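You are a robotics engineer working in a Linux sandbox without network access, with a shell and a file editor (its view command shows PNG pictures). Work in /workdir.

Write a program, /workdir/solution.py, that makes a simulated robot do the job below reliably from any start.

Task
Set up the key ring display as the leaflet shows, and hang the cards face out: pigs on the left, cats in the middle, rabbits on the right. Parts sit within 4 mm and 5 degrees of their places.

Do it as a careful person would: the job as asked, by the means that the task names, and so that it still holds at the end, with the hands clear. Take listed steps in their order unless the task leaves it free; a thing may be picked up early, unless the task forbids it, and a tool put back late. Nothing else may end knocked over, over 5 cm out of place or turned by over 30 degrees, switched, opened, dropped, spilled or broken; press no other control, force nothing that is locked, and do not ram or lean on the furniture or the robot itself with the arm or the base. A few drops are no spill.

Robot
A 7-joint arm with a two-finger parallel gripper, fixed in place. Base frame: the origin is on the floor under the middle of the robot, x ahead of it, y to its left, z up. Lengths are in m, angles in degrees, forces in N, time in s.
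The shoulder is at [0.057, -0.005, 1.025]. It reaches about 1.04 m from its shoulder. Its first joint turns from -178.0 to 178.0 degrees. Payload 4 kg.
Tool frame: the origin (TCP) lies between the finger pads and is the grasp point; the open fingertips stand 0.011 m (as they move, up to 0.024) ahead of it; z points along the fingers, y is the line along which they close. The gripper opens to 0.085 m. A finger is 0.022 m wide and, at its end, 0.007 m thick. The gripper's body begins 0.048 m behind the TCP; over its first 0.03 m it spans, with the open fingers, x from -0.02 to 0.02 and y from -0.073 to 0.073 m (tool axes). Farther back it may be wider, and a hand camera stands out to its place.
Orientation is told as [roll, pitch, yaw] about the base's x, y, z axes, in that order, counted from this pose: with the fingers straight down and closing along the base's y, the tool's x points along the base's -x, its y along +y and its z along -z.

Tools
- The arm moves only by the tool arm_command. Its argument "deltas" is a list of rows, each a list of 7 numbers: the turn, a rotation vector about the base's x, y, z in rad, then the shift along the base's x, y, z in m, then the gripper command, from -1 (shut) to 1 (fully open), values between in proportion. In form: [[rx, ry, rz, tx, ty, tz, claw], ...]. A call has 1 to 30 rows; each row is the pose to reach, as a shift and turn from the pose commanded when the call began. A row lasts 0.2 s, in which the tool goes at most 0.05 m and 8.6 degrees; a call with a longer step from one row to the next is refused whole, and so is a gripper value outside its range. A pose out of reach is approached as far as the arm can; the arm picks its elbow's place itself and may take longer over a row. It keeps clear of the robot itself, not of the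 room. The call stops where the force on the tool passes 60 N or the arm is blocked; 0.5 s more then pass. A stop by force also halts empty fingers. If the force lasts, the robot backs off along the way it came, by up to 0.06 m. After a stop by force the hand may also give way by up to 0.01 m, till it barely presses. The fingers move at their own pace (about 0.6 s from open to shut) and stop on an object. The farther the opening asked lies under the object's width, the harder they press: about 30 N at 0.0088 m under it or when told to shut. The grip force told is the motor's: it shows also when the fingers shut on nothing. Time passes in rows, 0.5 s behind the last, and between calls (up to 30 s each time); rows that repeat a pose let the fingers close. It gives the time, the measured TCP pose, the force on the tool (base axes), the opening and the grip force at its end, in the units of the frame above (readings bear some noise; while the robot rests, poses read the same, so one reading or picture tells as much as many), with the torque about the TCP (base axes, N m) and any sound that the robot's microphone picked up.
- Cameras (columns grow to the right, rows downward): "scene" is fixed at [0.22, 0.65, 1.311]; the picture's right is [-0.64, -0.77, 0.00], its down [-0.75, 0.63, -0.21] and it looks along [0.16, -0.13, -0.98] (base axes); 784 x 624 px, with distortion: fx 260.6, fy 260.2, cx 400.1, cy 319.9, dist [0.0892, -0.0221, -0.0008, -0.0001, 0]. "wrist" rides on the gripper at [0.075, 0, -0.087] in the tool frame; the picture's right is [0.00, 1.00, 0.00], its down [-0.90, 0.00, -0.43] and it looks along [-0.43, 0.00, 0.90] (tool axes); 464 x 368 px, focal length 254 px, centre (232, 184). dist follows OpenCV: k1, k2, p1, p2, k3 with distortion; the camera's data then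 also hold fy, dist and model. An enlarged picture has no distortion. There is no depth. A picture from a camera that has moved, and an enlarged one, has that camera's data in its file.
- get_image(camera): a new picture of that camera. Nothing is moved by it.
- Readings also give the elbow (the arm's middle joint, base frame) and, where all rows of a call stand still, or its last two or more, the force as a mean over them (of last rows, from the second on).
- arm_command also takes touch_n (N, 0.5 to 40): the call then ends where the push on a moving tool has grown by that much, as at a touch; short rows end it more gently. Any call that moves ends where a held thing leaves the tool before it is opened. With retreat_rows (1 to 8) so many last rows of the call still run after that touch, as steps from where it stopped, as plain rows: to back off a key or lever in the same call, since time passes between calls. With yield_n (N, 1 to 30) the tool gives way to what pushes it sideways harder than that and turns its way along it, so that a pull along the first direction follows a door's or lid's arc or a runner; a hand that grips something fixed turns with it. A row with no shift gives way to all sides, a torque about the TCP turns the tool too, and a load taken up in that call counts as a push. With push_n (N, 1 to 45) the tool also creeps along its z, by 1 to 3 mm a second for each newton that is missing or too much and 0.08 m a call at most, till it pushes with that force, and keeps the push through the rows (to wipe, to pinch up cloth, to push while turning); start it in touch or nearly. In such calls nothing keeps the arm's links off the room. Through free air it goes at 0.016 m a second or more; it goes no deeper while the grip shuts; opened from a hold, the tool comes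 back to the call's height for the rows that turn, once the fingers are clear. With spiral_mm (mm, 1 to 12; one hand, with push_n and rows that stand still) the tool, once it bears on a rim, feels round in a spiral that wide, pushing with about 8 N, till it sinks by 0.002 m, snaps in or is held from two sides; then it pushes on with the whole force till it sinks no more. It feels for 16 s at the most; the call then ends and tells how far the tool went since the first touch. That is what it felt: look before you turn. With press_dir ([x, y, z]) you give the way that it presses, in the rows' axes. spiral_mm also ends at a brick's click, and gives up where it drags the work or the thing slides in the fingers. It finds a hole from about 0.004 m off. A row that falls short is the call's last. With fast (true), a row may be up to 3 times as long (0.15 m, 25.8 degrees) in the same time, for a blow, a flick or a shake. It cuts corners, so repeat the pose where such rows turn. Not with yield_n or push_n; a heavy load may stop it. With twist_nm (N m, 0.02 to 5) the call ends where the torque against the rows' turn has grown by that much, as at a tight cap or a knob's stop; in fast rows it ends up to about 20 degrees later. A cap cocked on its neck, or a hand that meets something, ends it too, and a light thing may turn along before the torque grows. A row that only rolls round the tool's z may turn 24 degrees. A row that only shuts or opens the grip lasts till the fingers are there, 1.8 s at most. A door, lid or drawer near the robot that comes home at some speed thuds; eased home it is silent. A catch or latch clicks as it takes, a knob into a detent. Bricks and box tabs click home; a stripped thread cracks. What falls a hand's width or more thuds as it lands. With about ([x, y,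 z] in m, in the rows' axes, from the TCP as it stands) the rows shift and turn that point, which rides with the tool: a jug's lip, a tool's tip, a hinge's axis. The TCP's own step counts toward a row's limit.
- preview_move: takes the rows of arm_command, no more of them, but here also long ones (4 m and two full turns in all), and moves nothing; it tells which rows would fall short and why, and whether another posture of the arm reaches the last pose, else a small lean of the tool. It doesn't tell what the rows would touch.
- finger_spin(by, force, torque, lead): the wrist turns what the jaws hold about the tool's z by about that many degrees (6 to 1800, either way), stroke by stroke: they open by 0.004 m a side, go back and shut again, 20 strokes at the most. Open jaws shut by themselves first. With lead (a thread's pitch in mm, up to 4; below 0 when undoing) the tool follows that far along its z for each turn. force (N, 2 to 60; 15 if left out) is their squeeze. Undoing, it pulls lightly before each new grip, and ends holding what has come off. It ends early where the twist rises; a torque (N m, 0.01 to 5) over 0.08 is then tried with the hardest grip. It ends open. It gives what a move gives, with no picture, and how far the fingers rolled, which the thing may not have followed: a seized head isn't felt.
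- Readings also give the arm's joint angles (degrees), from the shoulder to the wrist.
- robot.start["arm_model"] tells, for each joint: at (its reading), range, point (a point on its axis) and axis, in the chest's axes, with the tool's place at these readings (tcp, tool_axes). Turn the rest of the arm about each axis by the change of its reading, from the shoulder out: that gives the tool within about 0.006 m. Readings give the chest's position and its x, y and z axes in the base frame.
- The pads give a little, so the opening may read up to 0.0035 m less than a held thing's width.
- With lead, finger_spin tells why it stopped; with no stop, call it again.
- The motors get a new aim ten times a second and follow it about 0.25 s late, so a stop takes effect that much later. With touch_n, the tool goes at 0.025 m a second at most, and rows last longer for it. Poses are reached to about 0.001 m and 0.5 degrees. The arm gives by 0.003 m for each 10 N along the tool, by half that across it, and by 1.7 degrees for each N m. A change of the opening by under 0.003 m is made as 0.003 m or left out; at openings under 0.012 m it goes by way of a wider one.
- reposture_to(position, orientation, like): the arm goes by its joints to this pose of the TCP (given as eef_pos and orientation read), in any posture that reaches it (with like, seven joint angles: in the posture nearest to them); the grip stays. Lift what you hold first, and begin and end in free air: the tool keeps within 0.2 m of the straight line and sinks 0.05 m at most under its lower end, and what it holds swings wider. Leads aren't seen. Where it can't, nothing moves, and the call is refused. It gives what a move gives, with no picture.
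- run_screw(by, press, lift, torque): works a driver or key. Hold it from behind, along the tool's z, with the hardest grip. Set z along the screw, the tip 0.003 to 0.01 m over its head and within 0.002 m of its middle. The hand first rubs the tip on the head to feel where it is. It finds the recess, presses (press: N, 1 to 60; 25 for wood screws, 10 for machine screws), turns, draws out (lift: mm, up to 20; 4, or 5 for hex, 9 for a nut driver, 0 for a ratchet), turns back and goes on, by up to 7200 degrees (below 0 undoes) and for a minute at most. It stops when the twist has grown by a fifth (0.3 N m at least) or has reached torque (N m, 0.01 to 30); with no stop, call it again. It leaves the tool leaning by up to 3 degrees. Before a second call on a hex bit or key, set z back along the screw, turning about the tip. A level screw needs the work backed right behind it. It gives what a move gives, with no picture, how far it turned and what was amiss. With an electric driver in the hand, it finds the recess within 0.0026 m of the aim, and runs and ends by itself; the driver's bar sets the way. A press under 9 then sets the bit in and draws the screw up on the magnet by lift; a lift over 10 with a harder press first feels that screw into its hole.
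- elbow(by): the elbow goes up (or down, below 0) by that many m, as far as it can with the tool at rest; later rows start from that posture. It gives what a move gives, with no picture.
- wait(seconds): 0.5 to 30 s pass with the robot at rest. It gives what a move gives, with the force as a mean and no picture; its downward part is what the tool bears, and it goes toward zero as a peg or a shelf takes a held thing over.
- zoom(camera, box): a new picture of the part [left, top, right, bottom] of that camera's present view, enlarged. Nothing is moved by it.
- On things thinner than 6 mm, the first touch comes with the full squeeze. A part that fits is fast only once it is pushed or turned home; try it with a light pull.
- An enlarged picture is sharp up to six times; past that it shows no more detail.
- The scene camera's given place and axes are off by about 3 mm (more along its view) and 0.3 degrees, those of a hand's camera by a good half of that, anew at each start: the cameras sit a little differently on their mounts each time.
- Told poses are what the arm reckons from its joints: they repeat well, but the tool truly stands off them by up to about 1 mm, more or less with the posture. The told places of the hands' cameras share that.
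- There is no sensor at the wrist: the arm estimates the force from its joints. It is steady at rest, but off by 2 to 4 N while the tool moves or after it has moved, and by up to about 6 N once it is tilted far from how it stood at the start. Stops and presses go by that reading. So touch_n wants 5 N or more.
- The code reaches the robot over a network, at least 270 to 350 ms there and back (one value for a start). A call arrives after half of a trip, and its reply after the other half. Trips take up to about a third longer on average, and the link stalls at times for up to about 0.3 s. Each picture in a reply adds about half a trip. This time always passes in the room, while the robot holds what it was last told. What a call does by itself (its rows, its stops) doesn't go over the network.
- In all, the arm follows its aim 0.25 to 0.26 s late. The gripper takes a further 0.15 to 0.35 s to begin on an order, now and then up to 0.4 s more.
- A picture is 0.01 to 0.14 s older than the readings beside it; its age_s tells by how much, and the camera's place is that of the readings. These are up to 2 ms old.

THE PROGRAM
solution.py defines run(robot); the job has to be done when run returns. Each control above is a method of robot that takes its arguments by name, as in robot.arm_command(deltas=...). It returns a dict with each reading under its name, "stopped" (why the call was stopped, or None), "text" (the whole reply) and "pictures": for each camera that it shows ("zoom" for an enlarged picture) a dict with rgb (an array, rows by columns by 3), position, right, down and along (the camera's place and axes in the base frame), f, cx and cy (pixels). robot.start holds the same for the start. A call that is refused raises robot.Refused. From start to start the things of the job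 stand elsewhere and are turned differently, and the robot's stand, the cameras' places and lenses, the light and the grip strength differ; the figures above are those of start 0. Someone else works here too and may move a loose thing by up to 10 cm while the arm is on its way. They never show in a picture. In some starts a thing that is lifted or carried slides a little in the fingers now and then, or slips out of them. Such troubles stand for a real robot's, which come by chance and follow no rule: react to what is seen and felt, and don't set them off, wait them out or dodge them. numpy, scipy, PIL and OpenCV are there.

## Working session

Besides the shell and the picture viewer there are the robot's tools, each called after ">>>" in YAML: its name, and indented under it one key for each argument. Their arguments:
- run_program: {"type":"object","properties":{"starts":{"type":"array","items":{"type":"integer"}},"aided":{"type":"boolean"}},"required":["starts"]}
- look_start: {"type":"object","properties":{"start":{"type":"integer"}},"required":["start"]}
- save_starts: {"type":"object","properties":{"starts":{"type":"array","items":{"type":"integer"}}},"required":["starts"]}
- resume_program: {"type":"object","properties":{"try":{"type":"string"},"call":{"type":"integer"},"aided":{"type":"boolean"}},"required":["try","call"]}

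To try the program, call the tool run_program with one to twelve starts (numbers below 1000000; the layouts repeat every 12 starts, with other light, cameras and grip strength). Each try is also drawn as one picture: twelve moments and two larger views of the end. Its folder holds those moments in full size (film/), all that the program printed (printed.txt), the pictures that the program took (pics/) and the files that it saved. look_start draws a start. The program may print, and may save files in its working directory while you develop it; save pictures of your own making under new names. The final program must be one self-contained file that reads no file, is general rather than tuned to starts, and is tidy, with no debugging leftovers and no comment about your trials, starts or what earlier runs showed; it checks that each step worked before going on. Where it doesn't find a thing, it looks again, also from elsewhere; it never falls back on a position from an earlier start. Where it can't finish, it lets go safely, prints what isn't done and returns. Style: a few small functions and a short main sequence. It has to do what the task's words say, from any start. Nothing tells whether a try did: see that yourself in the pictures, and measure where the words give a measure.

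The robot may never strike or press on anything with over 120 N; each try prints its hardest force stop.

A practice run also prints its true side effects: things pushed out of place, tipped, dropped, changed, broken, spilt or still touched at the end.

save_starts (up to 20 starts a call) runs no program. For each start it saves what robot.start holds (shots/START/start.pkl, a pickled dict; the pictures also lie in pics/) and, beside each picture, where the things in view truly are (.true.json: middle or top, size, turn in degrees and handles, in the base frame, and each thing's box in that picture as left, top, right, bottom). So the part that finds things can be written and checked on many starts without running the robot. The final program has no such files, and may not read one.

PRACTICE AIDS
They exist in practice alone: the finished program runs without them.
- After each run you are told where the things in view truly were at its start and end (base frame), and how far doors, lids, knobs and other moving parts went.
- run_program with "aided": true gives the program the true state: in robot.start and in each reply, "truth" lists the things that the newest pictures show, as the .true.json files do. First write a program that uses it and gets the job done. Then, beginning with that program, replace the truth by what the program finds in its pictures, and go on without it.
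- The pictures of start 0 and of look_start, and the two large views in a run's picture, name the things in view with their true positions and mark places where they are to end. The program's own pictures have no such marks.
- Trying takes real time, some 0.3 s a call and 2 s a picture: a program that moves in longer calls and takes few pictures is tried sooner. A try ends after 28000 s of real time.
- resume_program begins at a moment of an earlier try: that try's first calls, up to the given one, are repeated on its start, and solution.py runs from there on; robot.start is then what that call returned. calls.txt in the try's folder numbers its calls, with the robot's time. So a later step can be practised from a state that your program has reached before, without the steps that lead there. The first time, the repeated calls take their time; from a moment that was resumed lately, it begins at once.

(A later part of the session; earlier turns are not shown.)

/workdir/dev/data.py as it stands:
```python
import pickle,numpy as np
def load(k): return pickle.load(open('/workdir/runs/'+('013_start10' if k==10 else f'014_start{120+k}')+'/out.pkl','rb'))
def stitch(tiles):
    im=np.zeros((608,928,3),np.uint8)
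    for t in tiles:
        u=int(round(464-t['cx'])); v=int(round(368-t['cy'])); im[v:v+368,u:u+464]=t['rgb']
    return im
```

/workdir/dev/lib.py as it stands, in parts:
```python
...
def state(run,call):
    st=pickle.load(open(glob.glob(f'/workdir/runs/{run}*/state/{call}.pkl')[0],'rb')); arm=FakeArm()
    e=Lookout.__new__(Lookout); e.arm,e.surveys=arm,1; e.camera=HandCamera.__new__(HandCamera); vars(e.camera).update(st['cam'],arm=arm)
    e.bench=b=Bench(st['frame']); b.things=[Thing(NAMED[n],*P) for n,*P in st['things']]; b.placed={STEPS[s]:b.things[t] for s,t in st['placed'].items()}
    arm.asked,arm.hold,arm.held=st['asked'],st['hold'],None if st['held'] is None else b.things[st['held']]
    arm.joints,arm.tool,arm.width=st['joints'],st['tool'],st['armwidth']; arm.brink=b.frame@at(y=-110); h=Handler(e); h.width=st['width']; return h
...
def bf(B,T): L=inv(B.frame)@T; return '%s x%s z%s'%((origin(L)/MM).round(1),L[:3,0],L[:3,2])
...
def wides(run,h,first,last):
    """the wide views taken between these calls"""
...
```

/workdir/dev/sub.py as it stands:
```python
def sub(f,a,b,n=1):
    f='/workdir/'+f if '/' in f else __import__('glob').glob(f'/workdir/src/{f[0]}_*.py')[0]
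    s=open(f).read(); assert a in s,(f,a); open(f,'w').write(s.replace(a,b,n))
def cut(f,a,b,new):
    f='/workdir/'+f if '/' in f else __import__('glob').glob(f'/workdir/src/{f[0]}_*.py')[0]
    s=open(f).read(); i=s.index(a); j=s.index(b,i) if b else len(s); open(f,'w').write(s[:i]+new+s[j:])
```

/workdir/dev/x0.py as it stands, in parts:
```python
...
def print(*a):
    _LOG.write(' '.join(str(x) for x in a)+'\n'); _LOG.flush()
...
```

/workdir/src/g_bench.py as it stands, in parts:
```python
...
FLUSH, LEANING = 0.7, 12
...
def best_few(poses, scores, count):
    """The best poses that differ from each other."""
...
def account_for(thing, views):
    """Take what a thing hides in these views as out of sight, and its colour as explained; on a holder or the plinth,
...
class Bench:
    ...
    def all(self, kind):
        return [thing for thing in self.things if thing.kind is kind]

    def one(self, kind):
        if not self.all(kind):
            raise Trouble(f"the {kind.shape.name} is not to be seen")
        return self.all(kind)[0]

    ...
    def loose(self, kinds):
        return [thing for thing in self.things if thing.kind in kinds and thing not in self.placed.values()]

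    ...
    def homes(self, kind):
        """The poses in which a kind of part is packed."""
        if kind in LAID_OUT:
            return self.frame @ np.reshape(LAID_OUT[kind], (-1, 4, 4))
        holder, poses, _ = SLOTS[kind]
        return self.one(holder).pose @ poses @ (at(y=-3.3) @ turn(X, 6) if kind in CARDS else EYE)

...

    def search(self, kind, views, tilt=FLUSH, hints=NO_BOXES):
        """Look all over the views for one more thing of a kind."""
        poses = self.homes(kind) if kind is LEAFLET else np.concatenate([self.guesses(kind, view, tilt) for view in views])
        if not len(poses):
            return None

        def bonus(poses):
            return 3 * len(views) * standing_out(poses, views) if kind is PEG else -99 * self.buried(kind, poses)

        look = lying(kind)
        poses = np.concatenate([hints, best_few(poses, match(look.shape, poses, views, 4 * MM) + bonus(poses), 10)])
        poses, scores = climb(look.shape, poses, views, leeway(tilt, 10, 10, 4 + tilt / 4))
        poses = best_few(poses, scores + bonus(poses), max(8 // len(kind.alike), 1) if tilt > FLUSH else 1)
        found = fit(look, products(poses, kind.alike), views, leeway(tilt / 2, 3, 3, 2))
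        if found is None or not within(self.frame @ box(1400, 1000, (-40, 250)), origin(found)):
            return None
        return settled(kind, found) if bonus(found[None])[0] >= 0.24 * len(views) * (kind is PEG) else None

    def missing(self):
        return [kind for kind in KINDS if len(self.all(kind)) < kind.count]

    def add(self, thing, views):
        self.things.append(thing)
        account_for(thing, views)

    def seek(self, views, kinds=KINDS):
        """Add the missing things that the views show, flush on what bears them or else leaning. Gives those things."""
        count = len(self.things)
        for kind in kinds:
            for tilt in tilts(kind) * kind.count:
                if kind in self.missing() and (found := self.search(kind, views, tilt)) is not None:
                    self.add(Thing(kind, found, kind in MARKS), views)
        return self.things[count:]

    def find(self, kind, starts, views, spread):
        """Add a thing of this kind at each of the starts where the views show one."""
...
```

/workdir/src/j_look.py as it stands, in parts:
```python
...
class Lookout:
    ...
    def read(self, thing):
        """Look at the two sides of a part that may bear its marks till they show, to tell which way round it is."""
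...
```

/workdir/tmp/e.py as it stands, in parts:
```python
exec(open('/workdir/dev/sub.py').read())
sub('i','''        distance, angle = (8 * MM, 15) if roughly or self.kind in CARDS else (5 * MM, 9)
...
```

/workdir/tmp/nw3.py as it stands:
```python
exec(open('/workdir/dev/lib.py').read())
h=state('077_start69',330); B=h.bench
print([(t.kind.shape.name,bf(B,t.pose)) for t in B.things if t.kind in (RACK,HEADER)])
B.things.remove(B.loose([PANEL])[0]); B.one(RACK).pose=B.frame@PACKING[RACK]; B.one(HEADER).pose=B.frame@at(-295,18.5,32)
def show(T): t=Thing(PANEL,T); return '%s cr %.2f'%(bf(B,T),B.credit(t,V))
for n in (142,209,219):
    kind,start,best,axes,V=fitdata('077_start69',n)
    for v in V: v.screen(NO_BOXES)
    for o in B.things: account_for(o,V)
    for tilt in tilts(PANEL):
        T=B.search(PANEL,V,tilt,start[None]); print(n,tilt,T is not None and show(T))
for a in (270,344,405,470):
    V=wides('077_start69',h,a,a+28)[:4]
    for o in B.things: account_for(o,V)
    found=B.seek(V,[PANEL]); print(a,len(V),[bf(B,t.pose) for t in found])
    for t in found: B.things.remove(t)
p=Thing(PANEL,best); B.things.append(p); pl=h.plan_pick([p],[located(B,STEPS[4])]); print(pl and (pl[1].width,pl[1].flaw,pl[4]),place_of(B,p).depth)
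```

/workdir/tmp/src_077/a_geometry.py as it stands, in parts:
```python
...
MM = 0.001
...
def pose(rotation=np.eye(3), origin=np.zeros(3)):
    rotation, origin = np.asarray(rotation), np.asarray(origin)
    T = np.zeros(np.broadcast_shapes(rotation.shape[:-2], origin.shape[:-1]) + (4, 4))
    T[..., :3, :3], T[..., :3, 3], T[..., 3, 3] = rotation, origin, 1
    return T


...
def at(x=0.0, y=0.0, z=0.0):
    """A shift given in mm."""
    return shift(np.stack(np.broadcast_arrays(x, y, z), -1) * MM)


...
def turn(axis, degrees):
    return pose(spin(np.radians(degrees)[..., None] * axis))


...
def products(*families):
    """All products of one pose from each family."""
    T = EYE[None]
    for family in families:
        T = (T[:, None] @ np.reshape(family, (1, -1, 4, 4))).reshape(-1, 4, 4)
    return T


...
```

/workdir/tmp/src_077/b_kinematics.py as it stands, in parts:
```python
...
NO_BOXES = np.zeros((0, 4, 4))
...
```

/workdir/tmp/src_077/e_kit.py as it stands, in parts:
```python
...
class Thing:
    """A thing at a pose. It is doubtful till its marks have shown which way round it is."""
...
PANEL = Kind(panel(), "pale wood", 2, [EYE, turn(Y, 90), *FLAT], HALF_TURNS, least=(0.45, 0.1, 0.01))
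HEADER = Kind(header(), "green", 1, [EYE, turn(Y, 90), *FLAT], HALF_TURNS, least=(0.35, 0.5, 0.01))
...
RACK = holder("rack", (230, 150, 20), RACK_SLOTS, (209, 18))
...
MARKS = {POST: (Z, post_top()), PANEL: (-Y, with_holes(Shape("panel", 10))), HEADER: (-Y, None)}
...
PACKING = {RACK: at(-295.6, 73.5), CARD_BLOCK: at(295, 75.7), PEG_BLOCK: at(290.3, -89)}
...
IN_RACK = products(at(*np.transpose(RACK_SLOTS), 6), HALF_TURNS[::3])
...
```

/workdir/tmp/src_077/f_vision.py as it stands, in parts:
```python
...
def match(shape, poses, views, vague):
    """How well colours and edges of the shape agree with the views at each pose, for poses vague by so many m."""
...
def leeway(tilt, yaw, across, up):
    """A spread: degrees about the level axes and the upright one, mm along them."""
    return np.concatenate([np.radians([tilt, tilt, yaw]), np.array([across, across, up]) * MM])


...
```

```bash
cd /workdir && cat src/l_job.py && cat tmp/s5.py && cat src/e_kit.py
```

```text
# ---------------------------------------------------------------- setting the plinth

WALL = 29.3 * MM
WALL_GRIPS = products(at(np.array([-110, 110]), 42.8), facing(-Z, X), HALF_TURNS[::3], shift(-Z * fingertip(WALL)))


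def plinth_goal(bench):
    """Between the holders, facing the robot, where the hand gets at the display from the front and from above."""
    return bench.frame @ at(0, origin(inv(bench.frame) @ shift(SHOULDER))[1] / MM + 545, 15)


def drag_ways(bench, count=600):
    """Ways to slide the plinth to its goal, the best first: four poses each, and the loose things that are in the way."""
    plinth = bench.one(PLINTH)
    start = level(plinth.pose)
    whole = step_between(start, plinth_goal(bench)) * [0, 0, 1, 1, 1, 0]
    knots = whole * np.sort(np.append(rng.uniform(0, 1, (count, 2)), [[0, 1]] * count, 1))[..., None]
    knots[:, 1:3] += rng.normal(size=(count, 2, 6)) * rng.uniform(0, 1, (count, 1, 1)) * [0, 0, 0.5, 0.06, 0.08, 0]
    ways = nudged(start, np.linspace(knots[:, :-1], knots[:, 1:], 20, axis=2).reshape(count, -1, 6))
    bodies, others = ways @ PLINTH.shape.boxes[0], [thing for thing in bench.things if thing is not plinth]
    room = np.array([clearance(bodies, thing.boxes) for thing in others]).T
    hit = room < np.array([min(0.012, clearance(bodies[:1, :1], thing.boxes)[0] - MM) for thing in others])
    cost = np.abs(np.diff(knots, axis=1)).sum(1) @ [0, 0, 0.3, 1, 1, 0] + 8 * (0.03 - np.maximum(room, 0.012)).sum(1)
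    cost += hit @ [1 if thing.kind in GRIPS else 100 for thing in others]
    overhang = np.abs(origin(inv(bench.frame) @ ways)[..., 1])
    cost += 100 * (overhang.max(1) > np.maximum(overhang[:, 0] + MM, 0.14))
    return [(nudged(start, knots[k]), list(itertools.compress(others, hit[k]))) for k in np.argsort(cost) if cost[k] < 100]


def drag_plan(bench):
    """The best way for the plinth that the arm can follow: its poses, the grip, and what has to be cleared away first."""
    for knots, in_the_way in drag_ways(bench):
        way = np.concatenate([knots[:1]] + [straight(A, B, 8 * MM, 3) for A, B in zip(knots, knots[1:])])
        tools = way[None, ::3] @ WALL_GRIPS[:, None]
        room = clearance((tools[:, :, None] @ hand_boxes(WALL + 0.012)).reshape(len(tools), -1, 4, 4),
                         bench.boxes(bench.one(PLINTH), *in_the_way))
        cost = efforts(tools)[1].min(1) + np.where(room > 4 * MM, 30 * (0.03 - room), np.inf)
        if cost.min() < 3:
            return way, WALL_GRIPS[cost.argmin()], in_the_way
    raise Trouble("there is no way for the plinth")


def drag(hands, way, grip):
    """Slide the plinth along a way by the back wall of one of its sockets."""
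    arm, eyes, plinth = hands.arm, hands.eyes, hands.bench.one(PLINTH)
    arm.fingers(WALL + 0.012)
    arm.travel(way[0] @ grip @ at(z=-70), eyes.obstacles(), way[::6] @ grip)
    eyes.sight(plinth, [], 3)
    if apart(plinth.pose, way[0])[0] > 8 * MM:
        return
    tools = level(plinth.pose) @ inv(way[0]) @ way @ grip
    arm.go(tools[0] @ at(z=-25))
    hands.width = WALL + 5 * MM
    if arm.feel(tools[0], -Z, 4 * MM) and hands.grasp(plinth, Grip(grip, WALL, 0)):
        arm.follow(tools[1:], touch_n=20)
    hands.withdraw(PLINTH)
    eyes.inspect(plinth, 8)


def set_plinth(hands):
    """Slide the bare plinth to where the display is to stand."""
    bench = hands.bench
    for _ in range(8):
        distance, angle = apart(level(bench.one(PLINTH).pose), plinth_goal(bench))
        if distance < 0.012 and angle < 4:
            return
        way, grip, in_the_way = drag_plan(bench)
        zone = np.concatenate([way[::4] @ box(310, 145, 60), [way[-1] @ box(340, (-100, 90), 60)]])
        if not in_the_way:
            drag(hands, way, grip)
        elif not any(clear_away(thing, zone) for clear_away in (hands.park, hands.shove) for thing in in_the_way):
            raise Trouble("the plinth's way can't be cleared")
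    raise Trouble("the plinth does not get to its place")


# ---------------------------------------------------------------- the job

def back_off(hands):
    """After a trouble: take the hand into free air, put down what it holds, and forget what has been lost."""
    arm, bench = hands.arm, hands.bench
    for put_down in (hands.park, hands.set_down, hands.set_down):
        with suppress(Trouble, arm.robot.Refused):
            bench.things = [thing for thing in bench.things if not thing.lost]
            if (outside := arm.clear_of(arm.tool, hands.eyes.obstacles())) is not arm.tool:
                arm.line(outside, 4 * MM, touch_n=15)
            if arm.held:
                put_down(arm.held)


def undone(bench):
    return [step for step in STEPS if step not in bench.placed]


def run(robot):
    hands = Handler(Lookout(Arm(robot)))
    for _ in range(25):
        try:
            hands.eyes.look_over()
            if not hands.firm_pegs() and not undone(hands.bench):
                hands.square_cards()
                print("The display is set up.")
                return
            if len(hands.bench.placed) == 1:
                set_plinth(hands)
            for step in undone(hands.bench):
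                hands.carry_out(step)
                hands.firm_pegs()
        except (Trouble, robot.Refused) as trouble:
            print("Trouble:", trouble)
            back_off(hands)
    print("Not done:", ", ".join(step.kind.shape.name for step in undone(hands.bench)))
exec(open('/workdir/dev/lib.py').read())
import os
for s in sys.argv[2:]:
    run=f'{sys.argv[1]}_start{s}'; c=min(int(f[:-4]) for f in os.listdir(f'/workdir/runs/{run}/state'))
    h=state(run,c); B=h.bench; V=wides(run,h,0,c)[:3]; old=B.things; B.things=[]; B.placed={}
    h.eyes.gather=lambda V: B.seek(V)
    t0=time.time(); LOGS.clear(); h.eyes.take_stock(V); t1=time.time()-t0
    off=[min(norm(origin(t.pose)-origin(u.pose)) for u in old if u.kind is t.kind)/MM if any(u.kind is t.kind for u in old) else -1 for t in B.things]
    print(s,len(old),len(B.things),'%.0fs'%t1,[(t.kind.shape.name,round(o)) for t,o in zip(B.things,off) if abs(o)>3 or o<0],'peg',np.array([l[1][:2] for l in LOGS if l[0]=='peg']).min(0))
    PEG.count=7; POST.count=3; print('   phantoms',[(t.kind.shape.name,bf(B,t.pose)) for t in B.seek(V,[PEG,POST])]); PEG.count=6; POST.count=2
# ---------------------------------------------------------------- the kit
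# Each part has the axes it will have in the display: x to the right, y to the back, z up.

FRONT = turn(X, 90)
HALF_TURNS = np.array([EYE, turn(X, 180), turn(Y, 180), turn(Z, 180)])
SPINS = turn(Z, np.arange(0.0, 360, 15))
COLUMNS = (-62, 0, 62)


@dataclass(eq=False)
class Kind:
    """A kind of thing: its shape and colour, how many there are, how it can lie, and which turns leave it the same."""
    shape: Shape
    colour: str
    count: int
    lies: list
    alike: np.ndarray = field(default_factory=lambda: EYE[None])
    same: np.ndarray = field(default_factory=lambda: EYE[None])
    least: tuple = (0.45, 0.45, 0.01)


@dataclass(eq=False)
class Thing:
    """A thing at a pose. It is doubtful till its marks have shown which way round it is."""
    kind: Kind
    pose: np.ndarray
    doubtful: bool = False
    lost: bool = False

    @property
    def boxes(self):
        return self.pose @ self.kind.shape.boxes

    @property
    def corners(self):
        return apply(self.boxes, CORNERS).reshape(-1, 3)

    @property
    def screens(self):
        return self.pose @ self.kind.shape.screens


def plinth():
    shape = Shape("plinth", 12).block(box(280, 114.6, 30), "red wood")
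    for x in (-110, 110):
        shape.mark(at(x, 12.5, 15), 30.9, 30.9, weight=4)
    return shape.mark(at(y=-57.5) @ FRONT, 152, 20, "grey")


def post_top():
    shape = Shape("post", 9).line([(14.9, 7.9, 111), (6.2, 7.9, 111), (6.2, -7.9, 111), (14.9, -7.9, 111)], Z, weight=3)
    return shape.mark(at(-4.5, 0, 111), 8.7, 8.7, round=True, weight=3)


def post():
    shape = post_top().block(box(29.8, 29.8, (-109, 111)), "red wood", 2).solid(box(26, 26, (-111, -109)))
    shape.line([(14.9, 7.9, 111), (14.9, 7.9, -87), (14.9, -7.9, -87), (14.9, -7.9, 111)], X)
    return shape.line([(14.9, 7.9, -87), (14.9, -7.9, -87)], X, weight=5)


def with_holes(shape):
    for x in COLUMNS:
        shape.mark(at(x, -7.5, 28) @ FRONT, 8.7, 8.9, "dark", round=True, weight=3)
    return shape


def panel():
    return with_holes(Shape("panel", 10).block(box(206, 15, 84), "pale wood", 3))


def header():
    return Shape("header", 9).block(box(206, 15, 52), "green", 3)


def finial():
    egg = [(10.6 * np.sin(a), -14.2 * np.cos(a)) for a in np.radians(np.arange(20, 181, 16))]
    shape = Shape("finial", 3).turned([(0, -21), (4, -21), (4, -13)], "").bare(box(50, 50, 50))
    shape.turned(egg, "white", rounded=True).screened(box(12, 12, 16))
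    return shape.solid(box(19, 19, (-13, 14)), box(7.6, 7.6, (-21, -13)), screen=False)


def peg(colour):
    profile = [(0, -25), (2.7, -25), (3.94, -23), (3.94, 23), (2.7, 25), (0, 25)]
    shape = Shape("peg", 4).turned(profile, colour).bare(box(9, 9, (24, 26)))
    return shape.solid(box(7.6, 7.6, 50), screen=False).screened(box(5, 5, 48))


def card(colour):
    shape = Shape(colour + " card", 4).block(box(46, 2.3, 76), colour, 5).solid(box(20, (-13, -1), (-22, -2)))
    shape.mark(at(0, -1.15, -4.5) @ FRONT, 41, 41, "grey").bare(box(26, 9, (-25, 2)))
    for side in (FRONT, inv(FRONT)):
        shape.mark(at(z=26.3) @ side @ at(z=1.15), 12, 12, "-" + colour, round=True, weight=3)
    return shape


def holder(name, size, places, opening, round=False):
    """A block of the kit, with its origin under its middle and slots or holes in its top."""
    shape = Shape(name, 11).block(box(*size[:2], (0, size[2])), "pale wood")
    for x, y in places:
        shape.mark(at(x, y, size[2]), *opening, round=round)
    return Kind(shape, "pale wood", 1, [EYE], least=(0.4, 0.05, 0.05))


def leaflet():
    sheet = Shape("leaflet", 20).block(box(420, (0, 3), (0, 297)), "white")
    return joined((sheet, turn(X, -30))).solid(box(420, (60, 150), (0, 90)), screen=False)


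FLAT = [turn(X, 90), turn(X, -90)]
PLINTH = Kind(plinth(), "red wood", 1, [EYE], HALF_TURNS[::3], least=(0.55, 0.3, 0.01))
POST = Kind(post(), "red wood", 2, [turn(Y, -90), EYE], products(HALF_TURNS[:2], SPINS[::6]), least=(0.55, 0.15, 0.01))
PANEL = Kind(panel(), "pale wood", 2, [EYE, turn(Y, 90), *FLAT], HALF_TURNS, least=(0.45, 0.1, 0.01))
HEADER = Kind(header(), "green", 1, [EYE, turn(Y, 90), *FLAT], HALF_TURNS, least=(0.35, 0.5, 0.01))
FINIAL = Kind(finial(), "white", 2, [EYE, turn(X, 84)], same=SPINS)
PEG = Kind(peg("dark wood"), "dark wood", 6, [FRONT], same=products(HALF_TURNS[:2], SPINS), least=(0.5, 0.15, 0.01))
LYING_PEG = replace(PEG, shape=peg("lit dark wood"), colour="lit dark wood")
CARDS = [Kind(card(colour), colour, 2, FLAT * 2 + list(turn(X, np.array([30.0, 60, 120, -30, -60, -120]))), HALF_TURNS)
         for colour in ("pink", "yellow", "blue")]

RACK_SLOTS = [(0, y) for y in (-55, 0, 55)]
CARD_SLOTS = list(itertools.product((-80, 0, 80), (-35, 35)))
PEG_HOLES = list(itertools.product((-82.5, -27.5, 27.5, 82.5), (-27.5, 27.5)))
RACK = holder("rack", (230, 150, 20), RACK_SLOTS, (209, 18))
CARD_BLOCK = holder("card block", (230, 110, 18), CARD_SLOTS, (48, 3.4))
PEG_BLOCK = holder("peg block", (210, 100, 20), PEG_HOLES, (9, 9), round=True)
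LEAFLET = Kind(leaflet(), "white", 1, [EYE], least=(0.4, 0.35, 0.01))

# The side of a part whose marks tell which way round it is, and their outlines.
MARKS = {POST: (Z, post_top()), PANEL: (-Y, with_holes(Shape("panel", 10))), HEADER: (-Y, None)}
KINDS = [RACK, CARD_BLOCK, PEG_BLOCK, LEAFLET, PLINTH, HEADER, *CARDS, FINIAL, PANEL, POST, PEG]

# How the kit is packed on its board, and where in each holder the parts stand.
PACKING = {RACK: at(-295.6, 73.5), CARD_BLOCK: at(295, 75.7), PEG_BLOCK: at(290.3, -89)}
AHEAD = at(290, 490, 750) @ turn(Z, -45)    # about where the bench is, seen from the robot
WALLS = np.array([box((-900, -540), 2000, (0, 1500)), box(2000, (330, 700), (0, 1500)), box((680, 900), 2000, (0, 1500))])
BOARD, TABLE = box(880, 330, (-9, 0)), box(1400, (-230, 700), (-300, -9))
IN_RACK = products(at(*np.transpose(RACK_SLOTS), 6), HALF_TURNS[::3])
ON_END = products(at(*np.transpose(RACK_SLOTS), 6), at(x=55, z=103) @ turn(Y, 90), HALF_TURNS)
SLOTS = {PANEL: (RACK, np.concatenate([IN_RACK @ at(z=42), ON_END]), 14), HEADER: (RACK, IN_RACK @ at(z=26), 14),
         PEG: (PEG_BLOCK, at(*np.transpose(PEG_HOLES), 31), 14), FINIAL: (PEG_BLOCK, at(*np.transpose(PEG_HOLES), 31), 10),
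         **{kind: (CARD_BLOCK, products(at(*np.transpose(CARD_SLOTS), 43), HALF_TURNS[::3]), 13) for kind in CARDS}}
LAID_OUT = {**PACKING, POST: at(-290, np.array([-62, -127]), 15) @ turn(Y, -90),
            LEAFLET: products(at(x=np.arange(-400, 401, 20)), at(y=np.arange(190, 331, 14), z=-9), turn(Z, np.arange(-15.0, 16, 5)))}
```

```bash
cd /workdir && export OMP_NUM_THREADS=1 OPENBLAS_NUM_THREADS=1 && cat > tmp/nw4.py <<'E'
exec(open('/workdir/dev/lib.py').read())
h=state('077_start69',330); B=h.bench
B.things.remove(B.loose([PANEL])[0]); B.one(RACK).pose=B.frame@PACKING[RACK]; B.one(HEADER).pose=B.frame@at(-295,18.5,32)
xs=np.array([-60.,-45,-30,-15,15,30,45,60])
AST=at(x=xs,z=8)@turn(Y,-4.3*np.sign(xs))
for a in (270,344,405,470):
    V=wides('077_start69',h,a,a+28)[:4]
    for o in B.things: account_for(o,V)
    starts=products(B.one(RACK).pose@IN_RACK[::2]@at(z=42),AST)
    t0=time.time()
    m=match(PANEL.shape,starts,V,2*MM); print([ (bf(B,starts[k]),round(m[k],1)) for k in np.argsort(-m)[:3]])
    T=B.search(PANEL,V,FLUSH,starts[np.argsort(-m)[:3]]); print(' search',T is not None and bf(B,T))
    n=len(B.things); B.find(PANEL,starts[np.argsort(-m)[:3]],V,leeway(2,1,4,3)); print(' find',[bf(B,t.pose) for t in B.things[n:]],time.time()-t0)
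    del B.things[n:]
E
python tmp/nw4.py; cat dev/lib.py | head -60
```

```text
[('[-265.6  128.5   56. ] x[1.   0.   0.07] z[-0.07  0.    1.  ]', np.float64(0.6)), ('[-280.6  128.5   56. ] x[1.   0.   0.07] z[-0.07  0.    1.  ]', np.float64(0.5)), ('[-310.6  128.5   56. ] x[ 1.    0.   -0.07] z[ 0.07 -0.    1.  ]', np.float64(0.4))]
 search [-267.1  134.9   55.7] x[1.   0.   0.08] z[-0.08  0.    1.  ]
 find ['[-267.   134.8   55.7] x[1.   0.   0.08] z[-0.08  0.01  1.  ]'] 2.8787918090820312
[('[-280.6   18.5   56. ] x[1.   0.   0.07] z[-0.07  0.    1.  ]', np.float64(0.5)), ('[-280.6   73.5   56. ] x[1.   0.   0.07] z[-0.07  0.    1.  ]', np.float64(0.5)), ('[-265.6  128.5   56. ] x[1.   0.   0.07] z[-0.07  0.    1.  ]', np.float64(0.5))]
 search [-266.8  134.5   58.6] x[1.   0.01 0.07] z[-0.07 -0.03  1.  ]
 find ['[-266.6  134.6   58. ] x[1.   0.   0.08] z[-0.08 -0.03  1.  ]'] 2.5130293369293213
[('[-280.6   18.5   56. ] x[1.   0.   0.07] z[-0.07  0.    1.  ]', np.float64(0.5)), ('[-280.6   73.5   56. ] x[1.   0.   0.07] z[-0.07  0.    1.  ]', np.float64(0.4)), ('[-265.6  128.5   56. ] x[1.   0.   0.07] z[-0.07  0.    1.  ]', np.float64(0.4))]
 search False
 find ['[-277.7   -8.    52.8] x[ 1.   -0.01  0.07] z[-0.07 -0.1   0.99]'] 2.0638763904571533
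[('[-265.6  128.5   56. ] x[1.   0.   0.07] z[-0.07  0.    1.  ]', np.float64(0.7)), ('[-280.6   18.5   56. ] x[1.   0.   0.07] z[-0.07  0.    1.  ]', np.float64(0.6)), ('[-280.6   73.5   56. ] x[1.   0.   0.07] z[-0.07  0.    1.  ]', np.float64(0.5))]
 search [-263.6  131.9   60.3] x[ 1.   -0.    0.08] z[-0.08 -0.01  1.  ]
 find ['[-264.9  133.    60.1] x[1.   0.01 0.07] z[-0.07 -0.03  1.  ]'] 1.6105425357818604
import sys,glob,json,pickle,time
sys.path.insert(0,'/workdir/dev')
for f in sorted(glob.glob('/workdir/src/*.py')): exec(compile(open(f).read(),f,'exec'))
np.set_printoptions(linewidth=200,suppress=True,precision=2)
def fileview(f,white=np.float32([-0.02,-0.01,4.9]),corr=EYE):
    j=json.load(open(f[:-4]+'.json')); return picview(dict(j,rgb=cv2.imread(f)[...,::-1]),white,corr)
def picview(j,white=np.float32([-0.02,-0.01,4.9]),corr=EYE):
    C=facing(j['along'],j['right'],j['position'])@corr
    v=View(j['rgb'],C,j['f'],np.array([j['cx'],j['cy']])-0.5,white); v.raw=j['rgb']; return v
def draw(v,items,k=1,screens=NO_BOXES):
    im=cv2.resize(np.ascontiguousarray(np.uint8(getattr(v,'raw',v.rgb))[...,::-1]),None,fx=k,fy=k,interpolation=cv2.INTER_CUBIC)
    for s,T in items:
        m=apply(T,s.edges[:,0]); e=s.edges[:,1]@T[:3,:3].T; e=unit(e)*np.minimum(norm(e,axis=1),0.008)[:,None]
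        ok=showing(s,apply(inv(T),v.eye[None]))[0]&~hidden(v.eye,m,np.concatenate([screens,T@s.screens]))
        for a,b in zip((v.pixels(m-e/4)[ok]+0.5)*k-0.5,(v.pixels(m+e/4)[ok]+0.5)*k-0.5):
            if abs(a).max()<5000: cv2.line(im,tuple(np.int32(a*16)),tuple(np.int32(b*16)),(255,0,0) if 'blue' not in s.name else (0,0,255),1,cv2.LINE_AA,4)
    return im
def rect(v,T,xr,yr,n=460):
    """plane z=0 of T, mm ranges, with ticks"""
    s=max(xr[1]-xr[0],yr[1]-yr[0])/n
    x,y=np.meshgrid(xr[0]+s*np.arange(n),yr[1]-s*np.arange(n))
    p=v.pixels(apply(T,np.stack([x,y,0*x],-1).reshape(-1,3)*MM)).reshape(n,n,2)
    im=cv2.remap(np.ascontiguousarray(v.raw[...,::-1]),np.float32(p),None,cv2.INTER_CUBIC)
    g=[t for t in (2,5,10,20,50,100,200) if t/s>=36][0]
    for t in np.arange(-400,400,g):
        u=int(round((t-xr[0])/s)); w=int(round((yr[1]-t)/s))
        if 0<=u<n: im[::3,u]=(255,0,0); cv2.putText(im,str(t),(u+1,10),0,0.35,(255,255,0),1)
        if 0<=w<n: im[w,::3]=(255,0,0); cv2.putText(im,str(t),(1,w-1),0,0.35,(255,255,0),1)
    return im
def mont(I,cols,out='/workdir/tmp/a.png'):
    h=max(i.shape[0] for i in I); w=max(i.shape[1] for i in I)
    I=[cv2.copyMakeBorder(i,0,h-i.shape[0]+2,0,w-i.shape[1]+2,0) for i in I]
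    while len(I)%cols: I.append(np.zeros_like(I[0]))
    cv2.imwrite(out,np.vstack([np.hstack(I[i:i+cols]) for i in range(0,len(I),cols)]))
from data import load,stitch
def toolof(r): return pose(Rotation.from_euler("xyz", r["orientation"], degrees=True).as_matrix()@FLIP,r['eef_pos'])
def pads_(width,a=1.5,b=6.6,c=3.3):
    s=Shape('pads',1.5); w=width/2/MM; tip=fingertip(width)/MM-c
    for g in (-1,1):
        s.line([(11,g*(w+a),tip-32),(11,g*(w+a),tip-2)],X).line([(11,g*w,tip),(11,g*(w+b-0.5),tip)],X,weight=3).line([(11,g*(w+b),tip-2),(11,g*(w+b),tip-32)],X)
        s.face(np.array([11,g*(w+4),tip-16])*MM,Y*2*MM,Z*15*MM,'grey')
    return s
def calib(o,**k):
    tl=[t for ts,r in o['survey'] for t in ts[::2]]; white=np.float32(np.median(np.concatenate([tones(t['rgb'])[::4,::4].reshape(-1,3) for t in tl]),0)+WHITE_FROM_BENCH)
    ts,r=o['fing'][0]; T=toolof(r); V=[picview(t,white) for t in ts]; s=pads_(r['width'],**k); sp=leeway(0.01,0.01,3,3)
    P=climb(s,np.array([T]*3),V,sp); P=P[0][P[1].argmax()]; P=refine(s,P,T,V,sp)
    return white,shift(-origin(inv(T)@P)@LENS[:3,:3])
LOGS=[]
LENS = facing([-0.43, 0, 0.903], Y, [0.075, 0, -0.087])
def FITLOG(kind,start,best,views,shares,ok,axes): LOGS.append((kind and kind.shape.name,shares,ok))
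NAMED={q.shape.name:q for q in [LEAFLET,PLINTH,HEADER,*CARDS,FINIAL,PANEL,POST,PEG,*PACKING]}
def benchof(k):
    th,F=pickle.load(open(f'/workdir/tmp/bench{k}.pkl','rb')); B=Bench(F); B.things=[Thing(NAMED[n],P) for n,P in th]; return B
def LOG(*a): LOGS.append(a)
def stitched(tiles,white,corr):
    im=np.float32(tiles[0]['rgb']); W=np.zeros((608,928,3),np.float32); N=np.zeros((608,928,1),np.float32)
    ramp=np.minimum(np.minimum(np.arange(368)+1,368-np.arange(368)),120)[:,None,None]
    for t in tiles:
        u=int(round(464-t['cx'])); v=int(round(368-t['cy'])); W[v:v+368,u:u+464]+=t['rgb']*ramp; N[v:v+368,u:u+464]+=ramp
    return picview(dict(tiles[0],rgb=W/N),white,corr)
```

```bash
cd /workdir && cat src/k_handle.py
```

```text
# ---------------------------------------------------------------- handling

GOOD_ENOUGH = 5.0
LIGHT_SQUEEZE = 2.2 * MM
LOOSE = 2 * MM
DROP = 3.5 * MM
MISSES = np.array([0, -1.3, 1.3, -0.5, -2.6, 2.6]) * MM


class Handler:
    """Picks things up and puts them in their places."""

    def __init__(self, eyes):
        self.eyes, self.arm, self.camera, self.bench = eyes, eyes.arm, eyes.camera, eyes.bench
        self.width, self.flaw, self.misses = OPEN, 0, {}

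    def plan_pick(self, things, goals):
        """The thing, grip, tool pose and posture with which one of the things gets to a goal best, and whether it
        gets there in one go; or None."""
        best = (np.inf, None)
        for with_rests in (False, True):
            for thing in things:
                ways = options(self.bench, self.camera, thing, place_of(self.bench, thing), GRIPS[thing.kind], False)
                if ways.costs.min() < best[0]:
                    between = rests(self.bench, thing) if with_rests else []
                    _, onward, postures, direct = stages(self.bench, self.camera, thing, goals, between)
                    costs, tools, joints = ways.best(postures, with_rests)
                    k = (costs + onward).argmin()
                    plan = thing, GRIPS[thing.kind][k], tools[k], joints[k], direct[k]
                    best = min(best, (costs[k] + onward[k], plan), key=itemgetter(0))
            if best[0] < GOOD_ENOUGH:
                break
        return best[1]

    def plan_put(self, goals, rests_only):
        """The best place to go on to with the held thing as it sits in the fingers, and the tool pose there."""
        thing, grip = self.arm.held, Grip(inv(self.arm.hold), self.width, 0)
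        for with_rests in (False, True):
            between = rests(self.bench, thing) if with_rests else []
            ways = [options(self.bench, self.camera, thing, replace(place, drop=DROP), [grip], True) for place in goals + between]
            costs, tools, _ = zip(*[way.best(self.arm.joints, with_rests) for way in ways])
            costs = np.ravel(costs) + np.minimum(stages(self.bench, self.camera, thing, goals, between)[0], 50)
            costs[:len(goals)] += np.inf if rests_only else 0
            if costs.min() < GOOD_ENOUGH:
                break
        if np.isinf(costs.min()):
            raise Trouble(f"there is no place for the {thing.kind.shape.name} as it is held")
        return (goals + between)[costs.argmin()], tools[costs.argmin()][0]

    def pick(self, thing, grip, tool, posture):
        """Take a thing and lift it out. Nothing is taken where a close look shows that the grip won't do."""
        arm, bench = self.arm, self.bench
        (back,), (lifted,) = hand_way(place_of(bench, thing), tool[None])
        arm.fingers(grip.width + PLAY)
        arm.travel(back[-1], bench.obstacles(), [tool, lifted[-1]], posture)
        relative, views = inv(thing.pose) @ tool, []
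        for mm in (0.7, 0.5) if self.eyes.check_store(thing) else (3, 1):
            moved = self.eyes.sight(thing, views, mm)
            place, planned, tool = place_of(bench, thing), tool, thing.pose @ relative
            if moved > 8 * MM or np.isinf(hand_costs(bench, thing, place, tool[None], [grip.width], False)[0]):
                bench.failures.append(planned)
                return
            tool = shift(-Z * min(self.misses.get(thing, 0), 3) * 0.6 * MM) @ tool
            arm.go(tool @ at(z=-28))
        if grip.width + PLAY > OPEN:
            tool = self.scoop(thing.pose, grip.width, tool)
        if not (arm.feel(tool, tool[:3, 2], 4 * MM) or apart(arm.tool, tool)[0] < 3 * MM) or not self.grasp(thing, grip):
            self.misses[thing] = self.misses.get(thing, 0) + 1
            self.withdraw(thing.kind)
            raise Trouble(f"the {thing.kind.shape.name} could not be taken")
        if arm.line(shift(place.out * (place.depth + HANDLING[thing.kind].lift * MM)) @ arm.tool, 8 * MM):
            raise Trouble(f"the {thing.kind.shape.name} did not come out")
        self.eyes.check_hold()

    def scoop(self, T, width, tool):
        """Get the fingers round a board at T that is nearly as wide as they open: lean the hand so that one finger
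        goes down first, push the board flush with it, and let the other down. Gives the tool pose for the grip then."""
        inward, up = T[:3, 2] * np.copysign(1, T[2, 2]), T[:3, 1] * -np.sign(T[:3, 1] @ tool[:3, 2])
        edge = facing(up, np.cross(inward, up), origin(T) - inward * width / 2)
        poses = [edge @ at(y=over, z=height) @ turn(X, lean) @ inv(edge) @ tool
                 for over, height, lean in ((-3, 20, 7), (-3, 7, 7), (2.5, 7, 7), (4, 7, 0), (4.3, 0, 0))]
        self.arm.go(poses[0])
        self.arm.follow(np.concatenate([straight(A, B, 2 * MM, 1) for A, B in zip(poses, poses[1:])]), touch_n=10)
        return poses[-1]

    def grasp(self, thing, grip):
        """Close the fingers on a thing. Gives whether they hold it."""
        self.width, self.flaw = grip.width, grip.flaw
        self.arm.fingers(grip.width - HANDLING[thing.kind].squeeze * MM)
        if -4 * MM < self.arm.width - grip.width < 2.5 * MM and self.arm.reply["gripper_force"] > 2:
            seen = inv(self.arm.tool) @ Place(thing.kind, thing.pose).turned_like(self.arm.tool @ inv(grip.pose))
            thing.pose = self.arm.tool @ nudged(inv(grip.pose), step_between(inv(grip.pose), seen) * [0, 1, 0, 1, 0, 1])
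            self.arm.gripped = self.arm.width
            self.arm.take(thing)
        return self.arm.held is thing

    def withdraw(self, kind, *first):
        """Go on through any poses given, let go, and draw the hand back, all without a pause."""
        arm, last = self.arm, first[-1] if first else self.arm.tool
        poses = np.array([*first, last, last, last, *straight(last, last @ at(z=-HANDLING[kind].back), 8 * MM)])
        arm.held = None
        arm.rows(step_between(arm.tool, poses), np.where(np.arange(len(poses)) > len(first), self.width + PLAY, arm.asked))

    def tool_at(self, place, gap):
        """The tool pose with which the held thing is out of the mouth of a place by gap."""
        return shift((place.depth + gap) * place.out) @ place.turned_like(self.arm.tool @ self.arm.hold) @ inv(self.arm.hold)

    def short_of(self, place):
        """How far the held thing still has to go into a place."""
        return (origin(self.arm.tool @ self.arm.hold) - origin(place.pose)) @ place.out

    def lower(self, place, aside):
        """Bring the held thing into a place, feeling its way. Gives whether it got there, or so deep into a socket that
        it will sink there by itself."""
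        legs = [(-5 * MM, MM)] * (place.depth > 0.012) + [(4 * MM - place.depth, 4 * MM)] * (not 0 < place.depth <= 0.012)
        legs += [(-place.depth - HANDLING[place.kind].press * MM, MM)]
        all(self.arm.feel(shift(aside) @ self.tool_at(place, gap), -place.out, 1.2 * pace) for gap, pace in legs)
        deep = place.depth - 0.011 if place.out[2] > 0.9 else 0
        return self.short_of(place) < (max(min(0.45 * place.depth, 5 * MM), deep) if place.mouths else 0.01)

    def slide(self, place, aside):
        """Let the held panel down its grooves, with a light grip that keeps it from jamming. Gives whether it got so
        near its seat that it will sink there by itself."""
        entered = self.arm.feel(shift(aside) @ self.tool_at(place, -14 * MM), -place.out, 1.8 * MM)
        if self.eyes.check_hold() < 3 * MM and entered:
            self.arm.fingers(self.width - 3 * MM)
            self.arm.feel(shift(aside) @ self.tool_at(place, -place.depth - 3 * MM), -place.out, 3 * MM, 9)
        return self.short_of(place) < 0.02

    def leant_on(self, place, stood):
        """How far the display has been pushed back from where a place stood. It gives way before the arm feels it."""
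        self.eyes.follow_place(place)
        FITLOG(None, 'push left %.1f yield %.1f' % (self.short_of(place) / MM, (stood - origin(place.pose)) @ place.out / MM), *[0] * 5)
        return (stood - origin(place.pose)) @ place.out

    def on_rim(self, place, stood):
        """Whether the held peg has stayed out of its hole."""
        return self.leant_on(place, stood) > 1.1 * MM or self.short_of(place) > 9.2 * MM

    def thread(self, place, aside):
        """Start the held card on its peg, and bring it on if neither gives way. Gives whether it got there."""
        followed = replace(place)
        self.eyes.follow_place(followed)
        self.arm.line(shift(aside) @ self.tool_at(place, -5 * MM), 1.5 * MM, touch_n=12)
        return (self.leant_on(followed, origin(followed.pose)) < 2 * MM and self.eyes.check_hold() < 3 * MM
                and self.lower(place, aside))

    def wiggle(self, place):
        """Circle with the held peg against the rim of its hole, widest the way that the camera judges worst."""
        closing, share = self.arm.tool[:3, 1], np.linspace([0], [1], 17)[1:]
        circles = 2.4 * np.sin(4 * np.pi * share) * unit(np.cross(closing, place.out)) + np.cos(4 * np.pi * share) * closing
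        self.arm.follow(shift(np.sin(np.pi * share) ** 0.5 * circles * MM) @ self.arm.tool)

    def push(self, place, aside):
        """Start the held peg in its hole; one that is held well, with a light grip that lets it turn into line.
        Gives whether it has gone in."""
        started = shift(aside) @ self.tool_at(place, -4 * MM)
        if not self.flaw:
            self.arm.fingers(self.width - LIGHT_SQUEEZE)
        self.eyes.follow_place(place)
        stood = origin(place.pose)
        self.arm.line(started, 2 * MM, touch_n=12)
        if self.on_rim(place, stood):
            self.wiggle(place)
            return not self.on_rim(place, stood)
        return True

    def way_home(self, place, tool, left):
        """Tool poses that push a peg on by what is left of its way, and a little more."""
        return straight(tool, shift(-(left + MM) * place.out) @ tool, 2.5 * MM)

    def reseat(self, step):
        """Take a peg that has worked loose by its tip, raise that into line with the hole, and push it home again."""
        arm, peg, place = self.arm, self.bench.placed[step], located(self.bench, step)
        costs, tools, _ = options(self.bench, self.camera, peg, place, GRIPS[PEG], True).best()
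        if np.isinf(costs.min()):
            raise Trouble("a loose peg can't be reached")
        self.width, relative = GRIPS[PEG][costs.argmin()].width, inv(place.pose) @ tools[costs.argmin()]
        arm.fingers(self.width + PLAY)
        arm.travel(place.pose @ relative @ at(z=-40), self.eyes.obstacles(), [place.pose @ relative])
        self.eyes.follow_place(place)
        if (out := self.eyes.gauge(peg, place)) is None:
            return
        arm.go(shift(origin(peg.pose @ at(z=25)) - origin(place.pose @ at(z=25))) @ place.pose @ relative, 8 * MM)
        arm.fingers(self.width - LIGHT_SQUEEZE)
        in_line = place.pose @ at(y=-1, z=out / MM) @ relative
        self.withdraw(PEG, *straight(arm.tool, in_line, 2.5 * MM), *self.way_home(place, in_line, out))
        peg.pose = place.rest

    def firm_pegs(self):
        """Push home the pegs that two looks show to be well out, the worst first: one that has just been seen so,
        and those under cards, which creep out while the display is leant on. Gives whether there were any."""
        placed = self.bench.placed
        suspects = [step for step in placed if step.kind is PEG and apart(placed[step].pose, located(self.bench, step).rest)[0] > LOOSE]
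        first = self.eyes.looseness(suspects + [step.mouths[0][0] for step in placed if step.kind in CARDS])
        second = self.eyes.looseness([step for step in first if first[step] > LOOSE])
        loose = [step for step in second if first[step] + second[step] > 2 * LOOSE]
        for step in sorted(loose, key=lambda step: -first[step] - second[step]):
            self.reseat(step)
        return bool(loose)

    def pat(self, step):
        """Turn a card square on its peg, with a fingertip on either side of the peg."""
        arm, card, place = self.arm, self.bench.placed[step], located(self.bench, step)
        costs, tools, _ = options(self.bench, self.camera, card, place, PATS, False).best()
        if np.isfinite(costs.min()):
            relative = inv(place.pose) @ tools[costs.argmin()]
            arm.fingers(PATS[0].width)
            arm.travel(place.pose @ relative @ at(z=-40), self.eyes.obstacles(), [place.pose @ relative])
            self.eyes.twists([step])
            tool = pose(place.pose[:3, :3], origin(card.pose @ at(z=26.3)) - 26.3 * MM * place.pose[:3, 2]) @ relative
            arm.follow(np.concatenate([straight(arm.tool, tool, 4 * MM), [tool, tool], straight(tool, tool @ at(z=-40), 8 * MM)]))

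    def square_cards(self):
        """Turn the cards that hang askew to the front, and look at them again."""
        steps = [step for step in STEPS if step.kind in CARDS]
        for _ in range(3):
            if steps:
                self.eyes.face_display()
                steps = [step for step, twist in self.eyes.twists(steps).items() if twist > 3]
            for step in steps:
                self.pat(step)

    def insert(self, place, miss):
        """Try to bring the held thing into a place and let it go there, aiming so far to the side that the camera
        judges worst. Gives whether it went in."""
        aside = miss * unit(np.cross(self.arm.tool[:3, 1], place.out) + 0.25 * rng.normal(size=3))
        aside -= (aside @ place.out) * place.out
        if place.mouths:
            self.arm.go(shift(aside) @ self.tool_at(place, 9 * MM))
            self.eyes.check_hold()
            self.arm.go(shift(aside) @ self.tool_at(place, 4 * MM))
        firm, pushed = self.arm.asked, place.kind is PEG and place.drawn in STEPS
        enter = {PEG: self.push, PANEL: self.slide, **dict.fromkeys(CARDS, self.thread)} if place.drawn in STEPS else {}
        if enter.get(place.kind, self.lower)(place, aside):
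            self.withdraw(place.kind, *self.way_home(place, self.arm.tool, self.short_of(place)) if pushed else [])
        elif self.arm.asked != firm:
            self.arm.fingers(firm)
        return not self.arm.held

    def put(self, place, tool):
        """Set the held thing into a place. It stays in the hand where it has slid so that the way has to be planned anew."""
        arm, thing, hold = self.arm, self.arm.held, self.arm.hold
        (back,), (lifted,) = hand_way(place, tool[None])
        arm.travel(lifted[-1], self.eyes.obstacles(), [tool, back[-1]])
        if self.eyes.check_hold() > 4 * MM:
            return
        for miss in MISSES[:HANDLING[thing.kind].tries if place.mouths else 1]:
            self.eyes.check_mouths(place)
            if self.insert(place, miss):
                break
            arm.line(self.tool_at(place, HANDLING[thing.kind].lift * MM), 5 * MM)
            if thing.kind in MARKS and apart(arm.hold, hold)[1] > 7:
                raise Trouble(f"the {thing.kind.shape.name} has turned in the fingers")
        else:
            raise Trouble(f"the {thing.kind.shape.name} did not go in")
        self.eyes.check_seat(thing, place)

    @contextmanager
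    def trying(self, tool):
        """Note the tool pose of a step that fails, so that another one is preferred from then on."""
        try:
            yield
        except Trouble as trouble:
            self.bench.failures += [tool] * (not isinstance(trouble, Slipped))
            raise

    def bring(self, things, goals, to_last_rest=False):
        """Take one of the things to one of the goals, by way of rests if need be, or only to where it can go on from
        in one go. A doubtful thing does not go into the display. Gives the thing, or None if none can be gripped."""
        arm = self.arm
        for turn_number in range(14):
            if arm.held:
                things = [arm.held]
                place, tool = self.plan_put(goals, to_last_rest or arm.held.doubtful and goals[0].drawn in STEPS)
                with self.trying(tool):
                    self.put(place, tool)
                if place in goals and not arm.held:
                    return things[0]
                continue
            for thing in things:
                if thing.doubtful:
                    self.eyes.read(thing)
            plan = self.plan_pick(things, goals)
            if not plan:
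                return None
            thing, grip, tool, posture, direct = plan
            if direct and to_last_rest:
                return thing
            with self.trying(tool):
                self.pick(thing, grip, tool, posture)
            self.bench.failures += [tool] * (turn_number > 4)
        raise Trouble(f"the {things[0].kind.shape.name} does not get to its place")

    def park(self, thing, shunned=NO_BOXES):
        """Put a thing out of the way. Gives whether that could be done."""
        places = rests(self.bench, thing, shunned)
        return bool(places and self.bring([thing], places))

    def set_down(self, thing):
        """Lower the held thing onto the freest spot of the board, however it sits in the fingers, and let go."""
        arm, bench = self.arm, self.bench
        tools = products(bench.frame @ SPOTS[::2], SPINS[::3], facing(-Z, X))
        tools = shift(Z * (bench.frame[2, 3] - apply(tools[0] @ arm.boxes(), CORNERS)[..., 2].min())) @ tools
        worth = clearance(tools[:, None] @ arm.boxes(), bench.boxes(thing), 0.06) - 0.02 * efforts(tools[:, None])[1].min(1)
        worth -= 0.1 * norm(origin(tools) - origin(bench.frame), axis=1)
        for tool in tools[np.argsort(-worth)[:8]]:
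            if arm.reach(shift(0.05 * Z) @ tool, self.eyes.obstacles(), [tool]):
                arm.feel(shift(-0.03 * Z) @ tool, -Z, 3 * MM)
                self.withdraw(thing.kind)
                bench.things.remove(thing)
                return

    def shove(self, thing, shunned=NO_BOXES):
        """Push a thing into the open with the shut fingertips. Gives whether there is a way."""
        arm, (worth, way) = self.arm, max((best_shove(self.bench, thing, shunned) for _ in range(6)), key=itemgetter(0))
        if np.isinf(worth) or place_of(self.bench, thing).mouths:
            return False
        above, first, last, away = way
        arm.fingers(0)
        arm.travel(above, self.bench.obstacles(), way[1:])
        with self.trying(first):
            arm.feel(first, first[:3, 2], 3 * MM, 5)
            arm.feel(shift(origin(last) - origin(first)) @ arm.tool, unit(origin(last) - origin(first)), 4 * MM, 10)
            thing.pose = shift((origin(arm.tool) - origin(first)) * [1, 1, 0]) @ thing.pose
            arm.line(arm.tool @ inv(last) @ away, 10 * MM)
            if not self.eyes.examine(thing):
                raise Trouble(f"the {thing.kind.shape.name} has gone astray")
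        return True

    def free(self, things, goal):
        """Move away a loose neighbour that keeps the hand from these things or from their goal, or else shove one of them."""
        bench, bodies = self.bench, np.concatenate([all_boxes(things), goal.pose @ goal.kind.shape.boxes])
        zones = shift(np.array([origin(thing.pose) for thing in (*things, goal)])) @ box(160, 160, 400)
        others = [other for other in bench.loose(GRIPS) if other not in things and clearance(other.boxes[None], zones)[0] < 0]
        others.sort(key=lambda other: clearance(other.boxes[None], bodies, 0.1)[0])
        everything, bench.things = bench.things, [thing for thing in bench.things if thing not in others]
        culprits = others if others and self.plan_pick(things, [goal]) else []
        bench.things = everything
        nearest = sorted(things, key=lambda thing: apart(thing.pose, goal.pose)[0])
        if not (any(self.park(other, zones) for other in culprits) or any(map(self.shove, culprits + nearest))):
            raise Trouble(f"the {things[0].kind.shape.name} can't be reached")

    def fetch(self, things, step, to_last_rest=False):
        """Bring one of the things to a step's place, and clear the way if need be. Gives that thing."""
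        for _ in range(6):
            things, goal = [thing for thing in things if thing in self.bench.things], located(self.bench, step)
            if not things:
                raise Trouble(f"a {step.kind.shape.name} is not to be seen")
            if brought := self.bring(things, [goal], to_last_rest):
                return brought
            self.free(things, goal)
        raise Trouble(f"the {step.kind.shape.name} can't be reached")

    def lay_out_cards(self):
        """Turn the stray cards so that each can be hung in one go: once cards hang, work on the bench loosens their pegs."""
        for step in FIRST_CARDS:
            for card in self.bench.loose([step.kind]):
                if not place_of(self.bench, card).mouths:
                    self.fetch([card], step, to_last_rest=True)

    def carry_out(self, step):
        """Do one step of the leaflet."""
        if step is FIRST_CARDS[0]:
            self.lay_out_cards()
        self.bench.placed[step] = self.fetch(self.bench.loose([step.kind]), step)
```

```bash
cd /workdir && export OMP_NUM_THREADS=1 OPENBLAS_NUM_THREADS=1 && cat > tmp/ed.py <<'E'
exec(open('/workdir/dev/sub.py').read())
sub('g','''    def search(self, kind, views, tilt=FLUSH, hints=NO_BOXES):''','''    def perches(self, kind, views):
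        """The likeliest poses of a board that has dropped back into the rack, with one end on the rim."""
        if kind not in (PANEL, HEADER) or not self.all(RACK):
            return NO_BOXES
        poses = products(self.homes(kind)[:len(IN_RACK):2], PERCHED)
        return best_few(poses, match(kind.shape, poses, views, 2 * MM), 3)

    def search(self, kind, views, tilt=FLUSH, hints=NO_BOXES):''')
sub('g','''                if kind in self.missing() and (found := self.search(kind, views, tilt)) is not None:
                    self.add(Thing(kind, found, kind in MARKS), views)''','''                found = self.search(kind, views, tilt, self.perches(kind, views)) if kind in self.missing() else None
                if found is not None:
                    self.add(Thing(kind, found, kind in MARKS), views)''')
sub('e','''SLOTS = {PANEL''','''PERCHED = np.array([at(x=side * way, z=8) @ turn(Y, -4.3 * side) for side in (-1, 1) for way in (15, 30, 45, 60)])
SLOTS = {PANEL''')
E
python tmp/ed.py && python tmp/nw3.py && python tmp/s5.py 077 65 66 67 68 69 70 71 72
```

```text
[('rack', '[294.8  67.   -2.6] x[-1. -0. -0.] z[-0.  0.  1.]'), ('header', '[-289.8   31.3   33.8] x[ 1.   -0.01  0.01] z[-0.01 -0.24  0.97]')]
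142 0.7 [-267.5  137.7   54.7] x[1.   0.03 0.03] z[-0.03 -0.03  1.  ] cr 0.04
142 12 [-266.9  135.7   57.7] x[1.   0.   0.08] z[-0.08 -0.03  1.  ] cr 0.16
209 0.7 [-266.7  137.3   56.4] x[1.   0.08 0.04] z[-0.04 -0.01  1.  ] cr -0.06
209 12 [-265.9  135.1   57.7] x[1.   0.01 0.08] z[-0.08 -0.03  1.  ] cr 0.11
219 0.7 [-265.9  134.5   58.1] x[ 1.   -0.    0.08] z[-0.08 -0.03  1.  ] cr 0.08
219 12 [-265.9  134.5   58.1] x[ 1.   -0.    0.08] z[-0.08 -0.03  1.  ] cr 0.08
270 4 ['[-267.   134.8   55.7] x[1.   0.   0.08] z[-0.08  0.01  1.  ]']
344 4 ['[-267.   133.8   58.5] x[1.   0.01 0.07] z[-0.07 -0.02  1.  ]']
405 4 ['[282.9  61.9  13.5] x[-1.    0.01 -0.  ] z[-0.01 -1.   -0.  ]']
470 4 ['[-263.6  132.2   60.3] x[ 1.   -0.    0.08] z[-0.08 -0.01  1.  ]']
(0.015, np.float64(0.45164706301457513), np.True_) 0.01
65 24 24 13s [('leaflet', 8)] peg [0.75 0.61]
   phantoms [('peg', '[ 319.2 -212.1   -3.6] x[-0.01 -1.    0.01] z[-1.    0.01  0.02]')]
66 24 24 12s [('leaflet', 7)] peg [0.76 0.74]
   phantoms []
67 24 24 11s [('post', 3), ('post', 3), ('yellow card', 3)] peg [0.71 0.71]
   phantoms []
68 24 24 12s [('post', 3), ('yellow card', 3)] peg [0.72 0.62]
   phantoms []
69 24 24 5s [('leaflet', 11)] peg [0.75 0.7 ]
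   phantoms []
70 24 24 10s [('finial', 4)] peg [0.65 0.74]
   phantoms [('peg', '[295.2 109.7  28.9] x[ 0.04 -1.    0.01] z[-1.   -0.04 -0.01]')]
71 24 24 9s [] peg [0.78 0.72]
   phantoms [('peg', '[292.5 110.2  25.6] x[-0.03  1.   -0.02] z[1.   0.03 0.01]'), ('post', '[-240.6  -97.1  102.5] x[ 0.01 -1.   -0.01] z[-0.57 -0.01  0.82]')]
72 24 24 10s [('leaflet', 6)] peg [0.78 0.79]
   phantoms [('peg', '[203.  190.8 -12.2] x[-0.78 -0.63 -0.01] z[-0.63  0.78  0.03]')]
```

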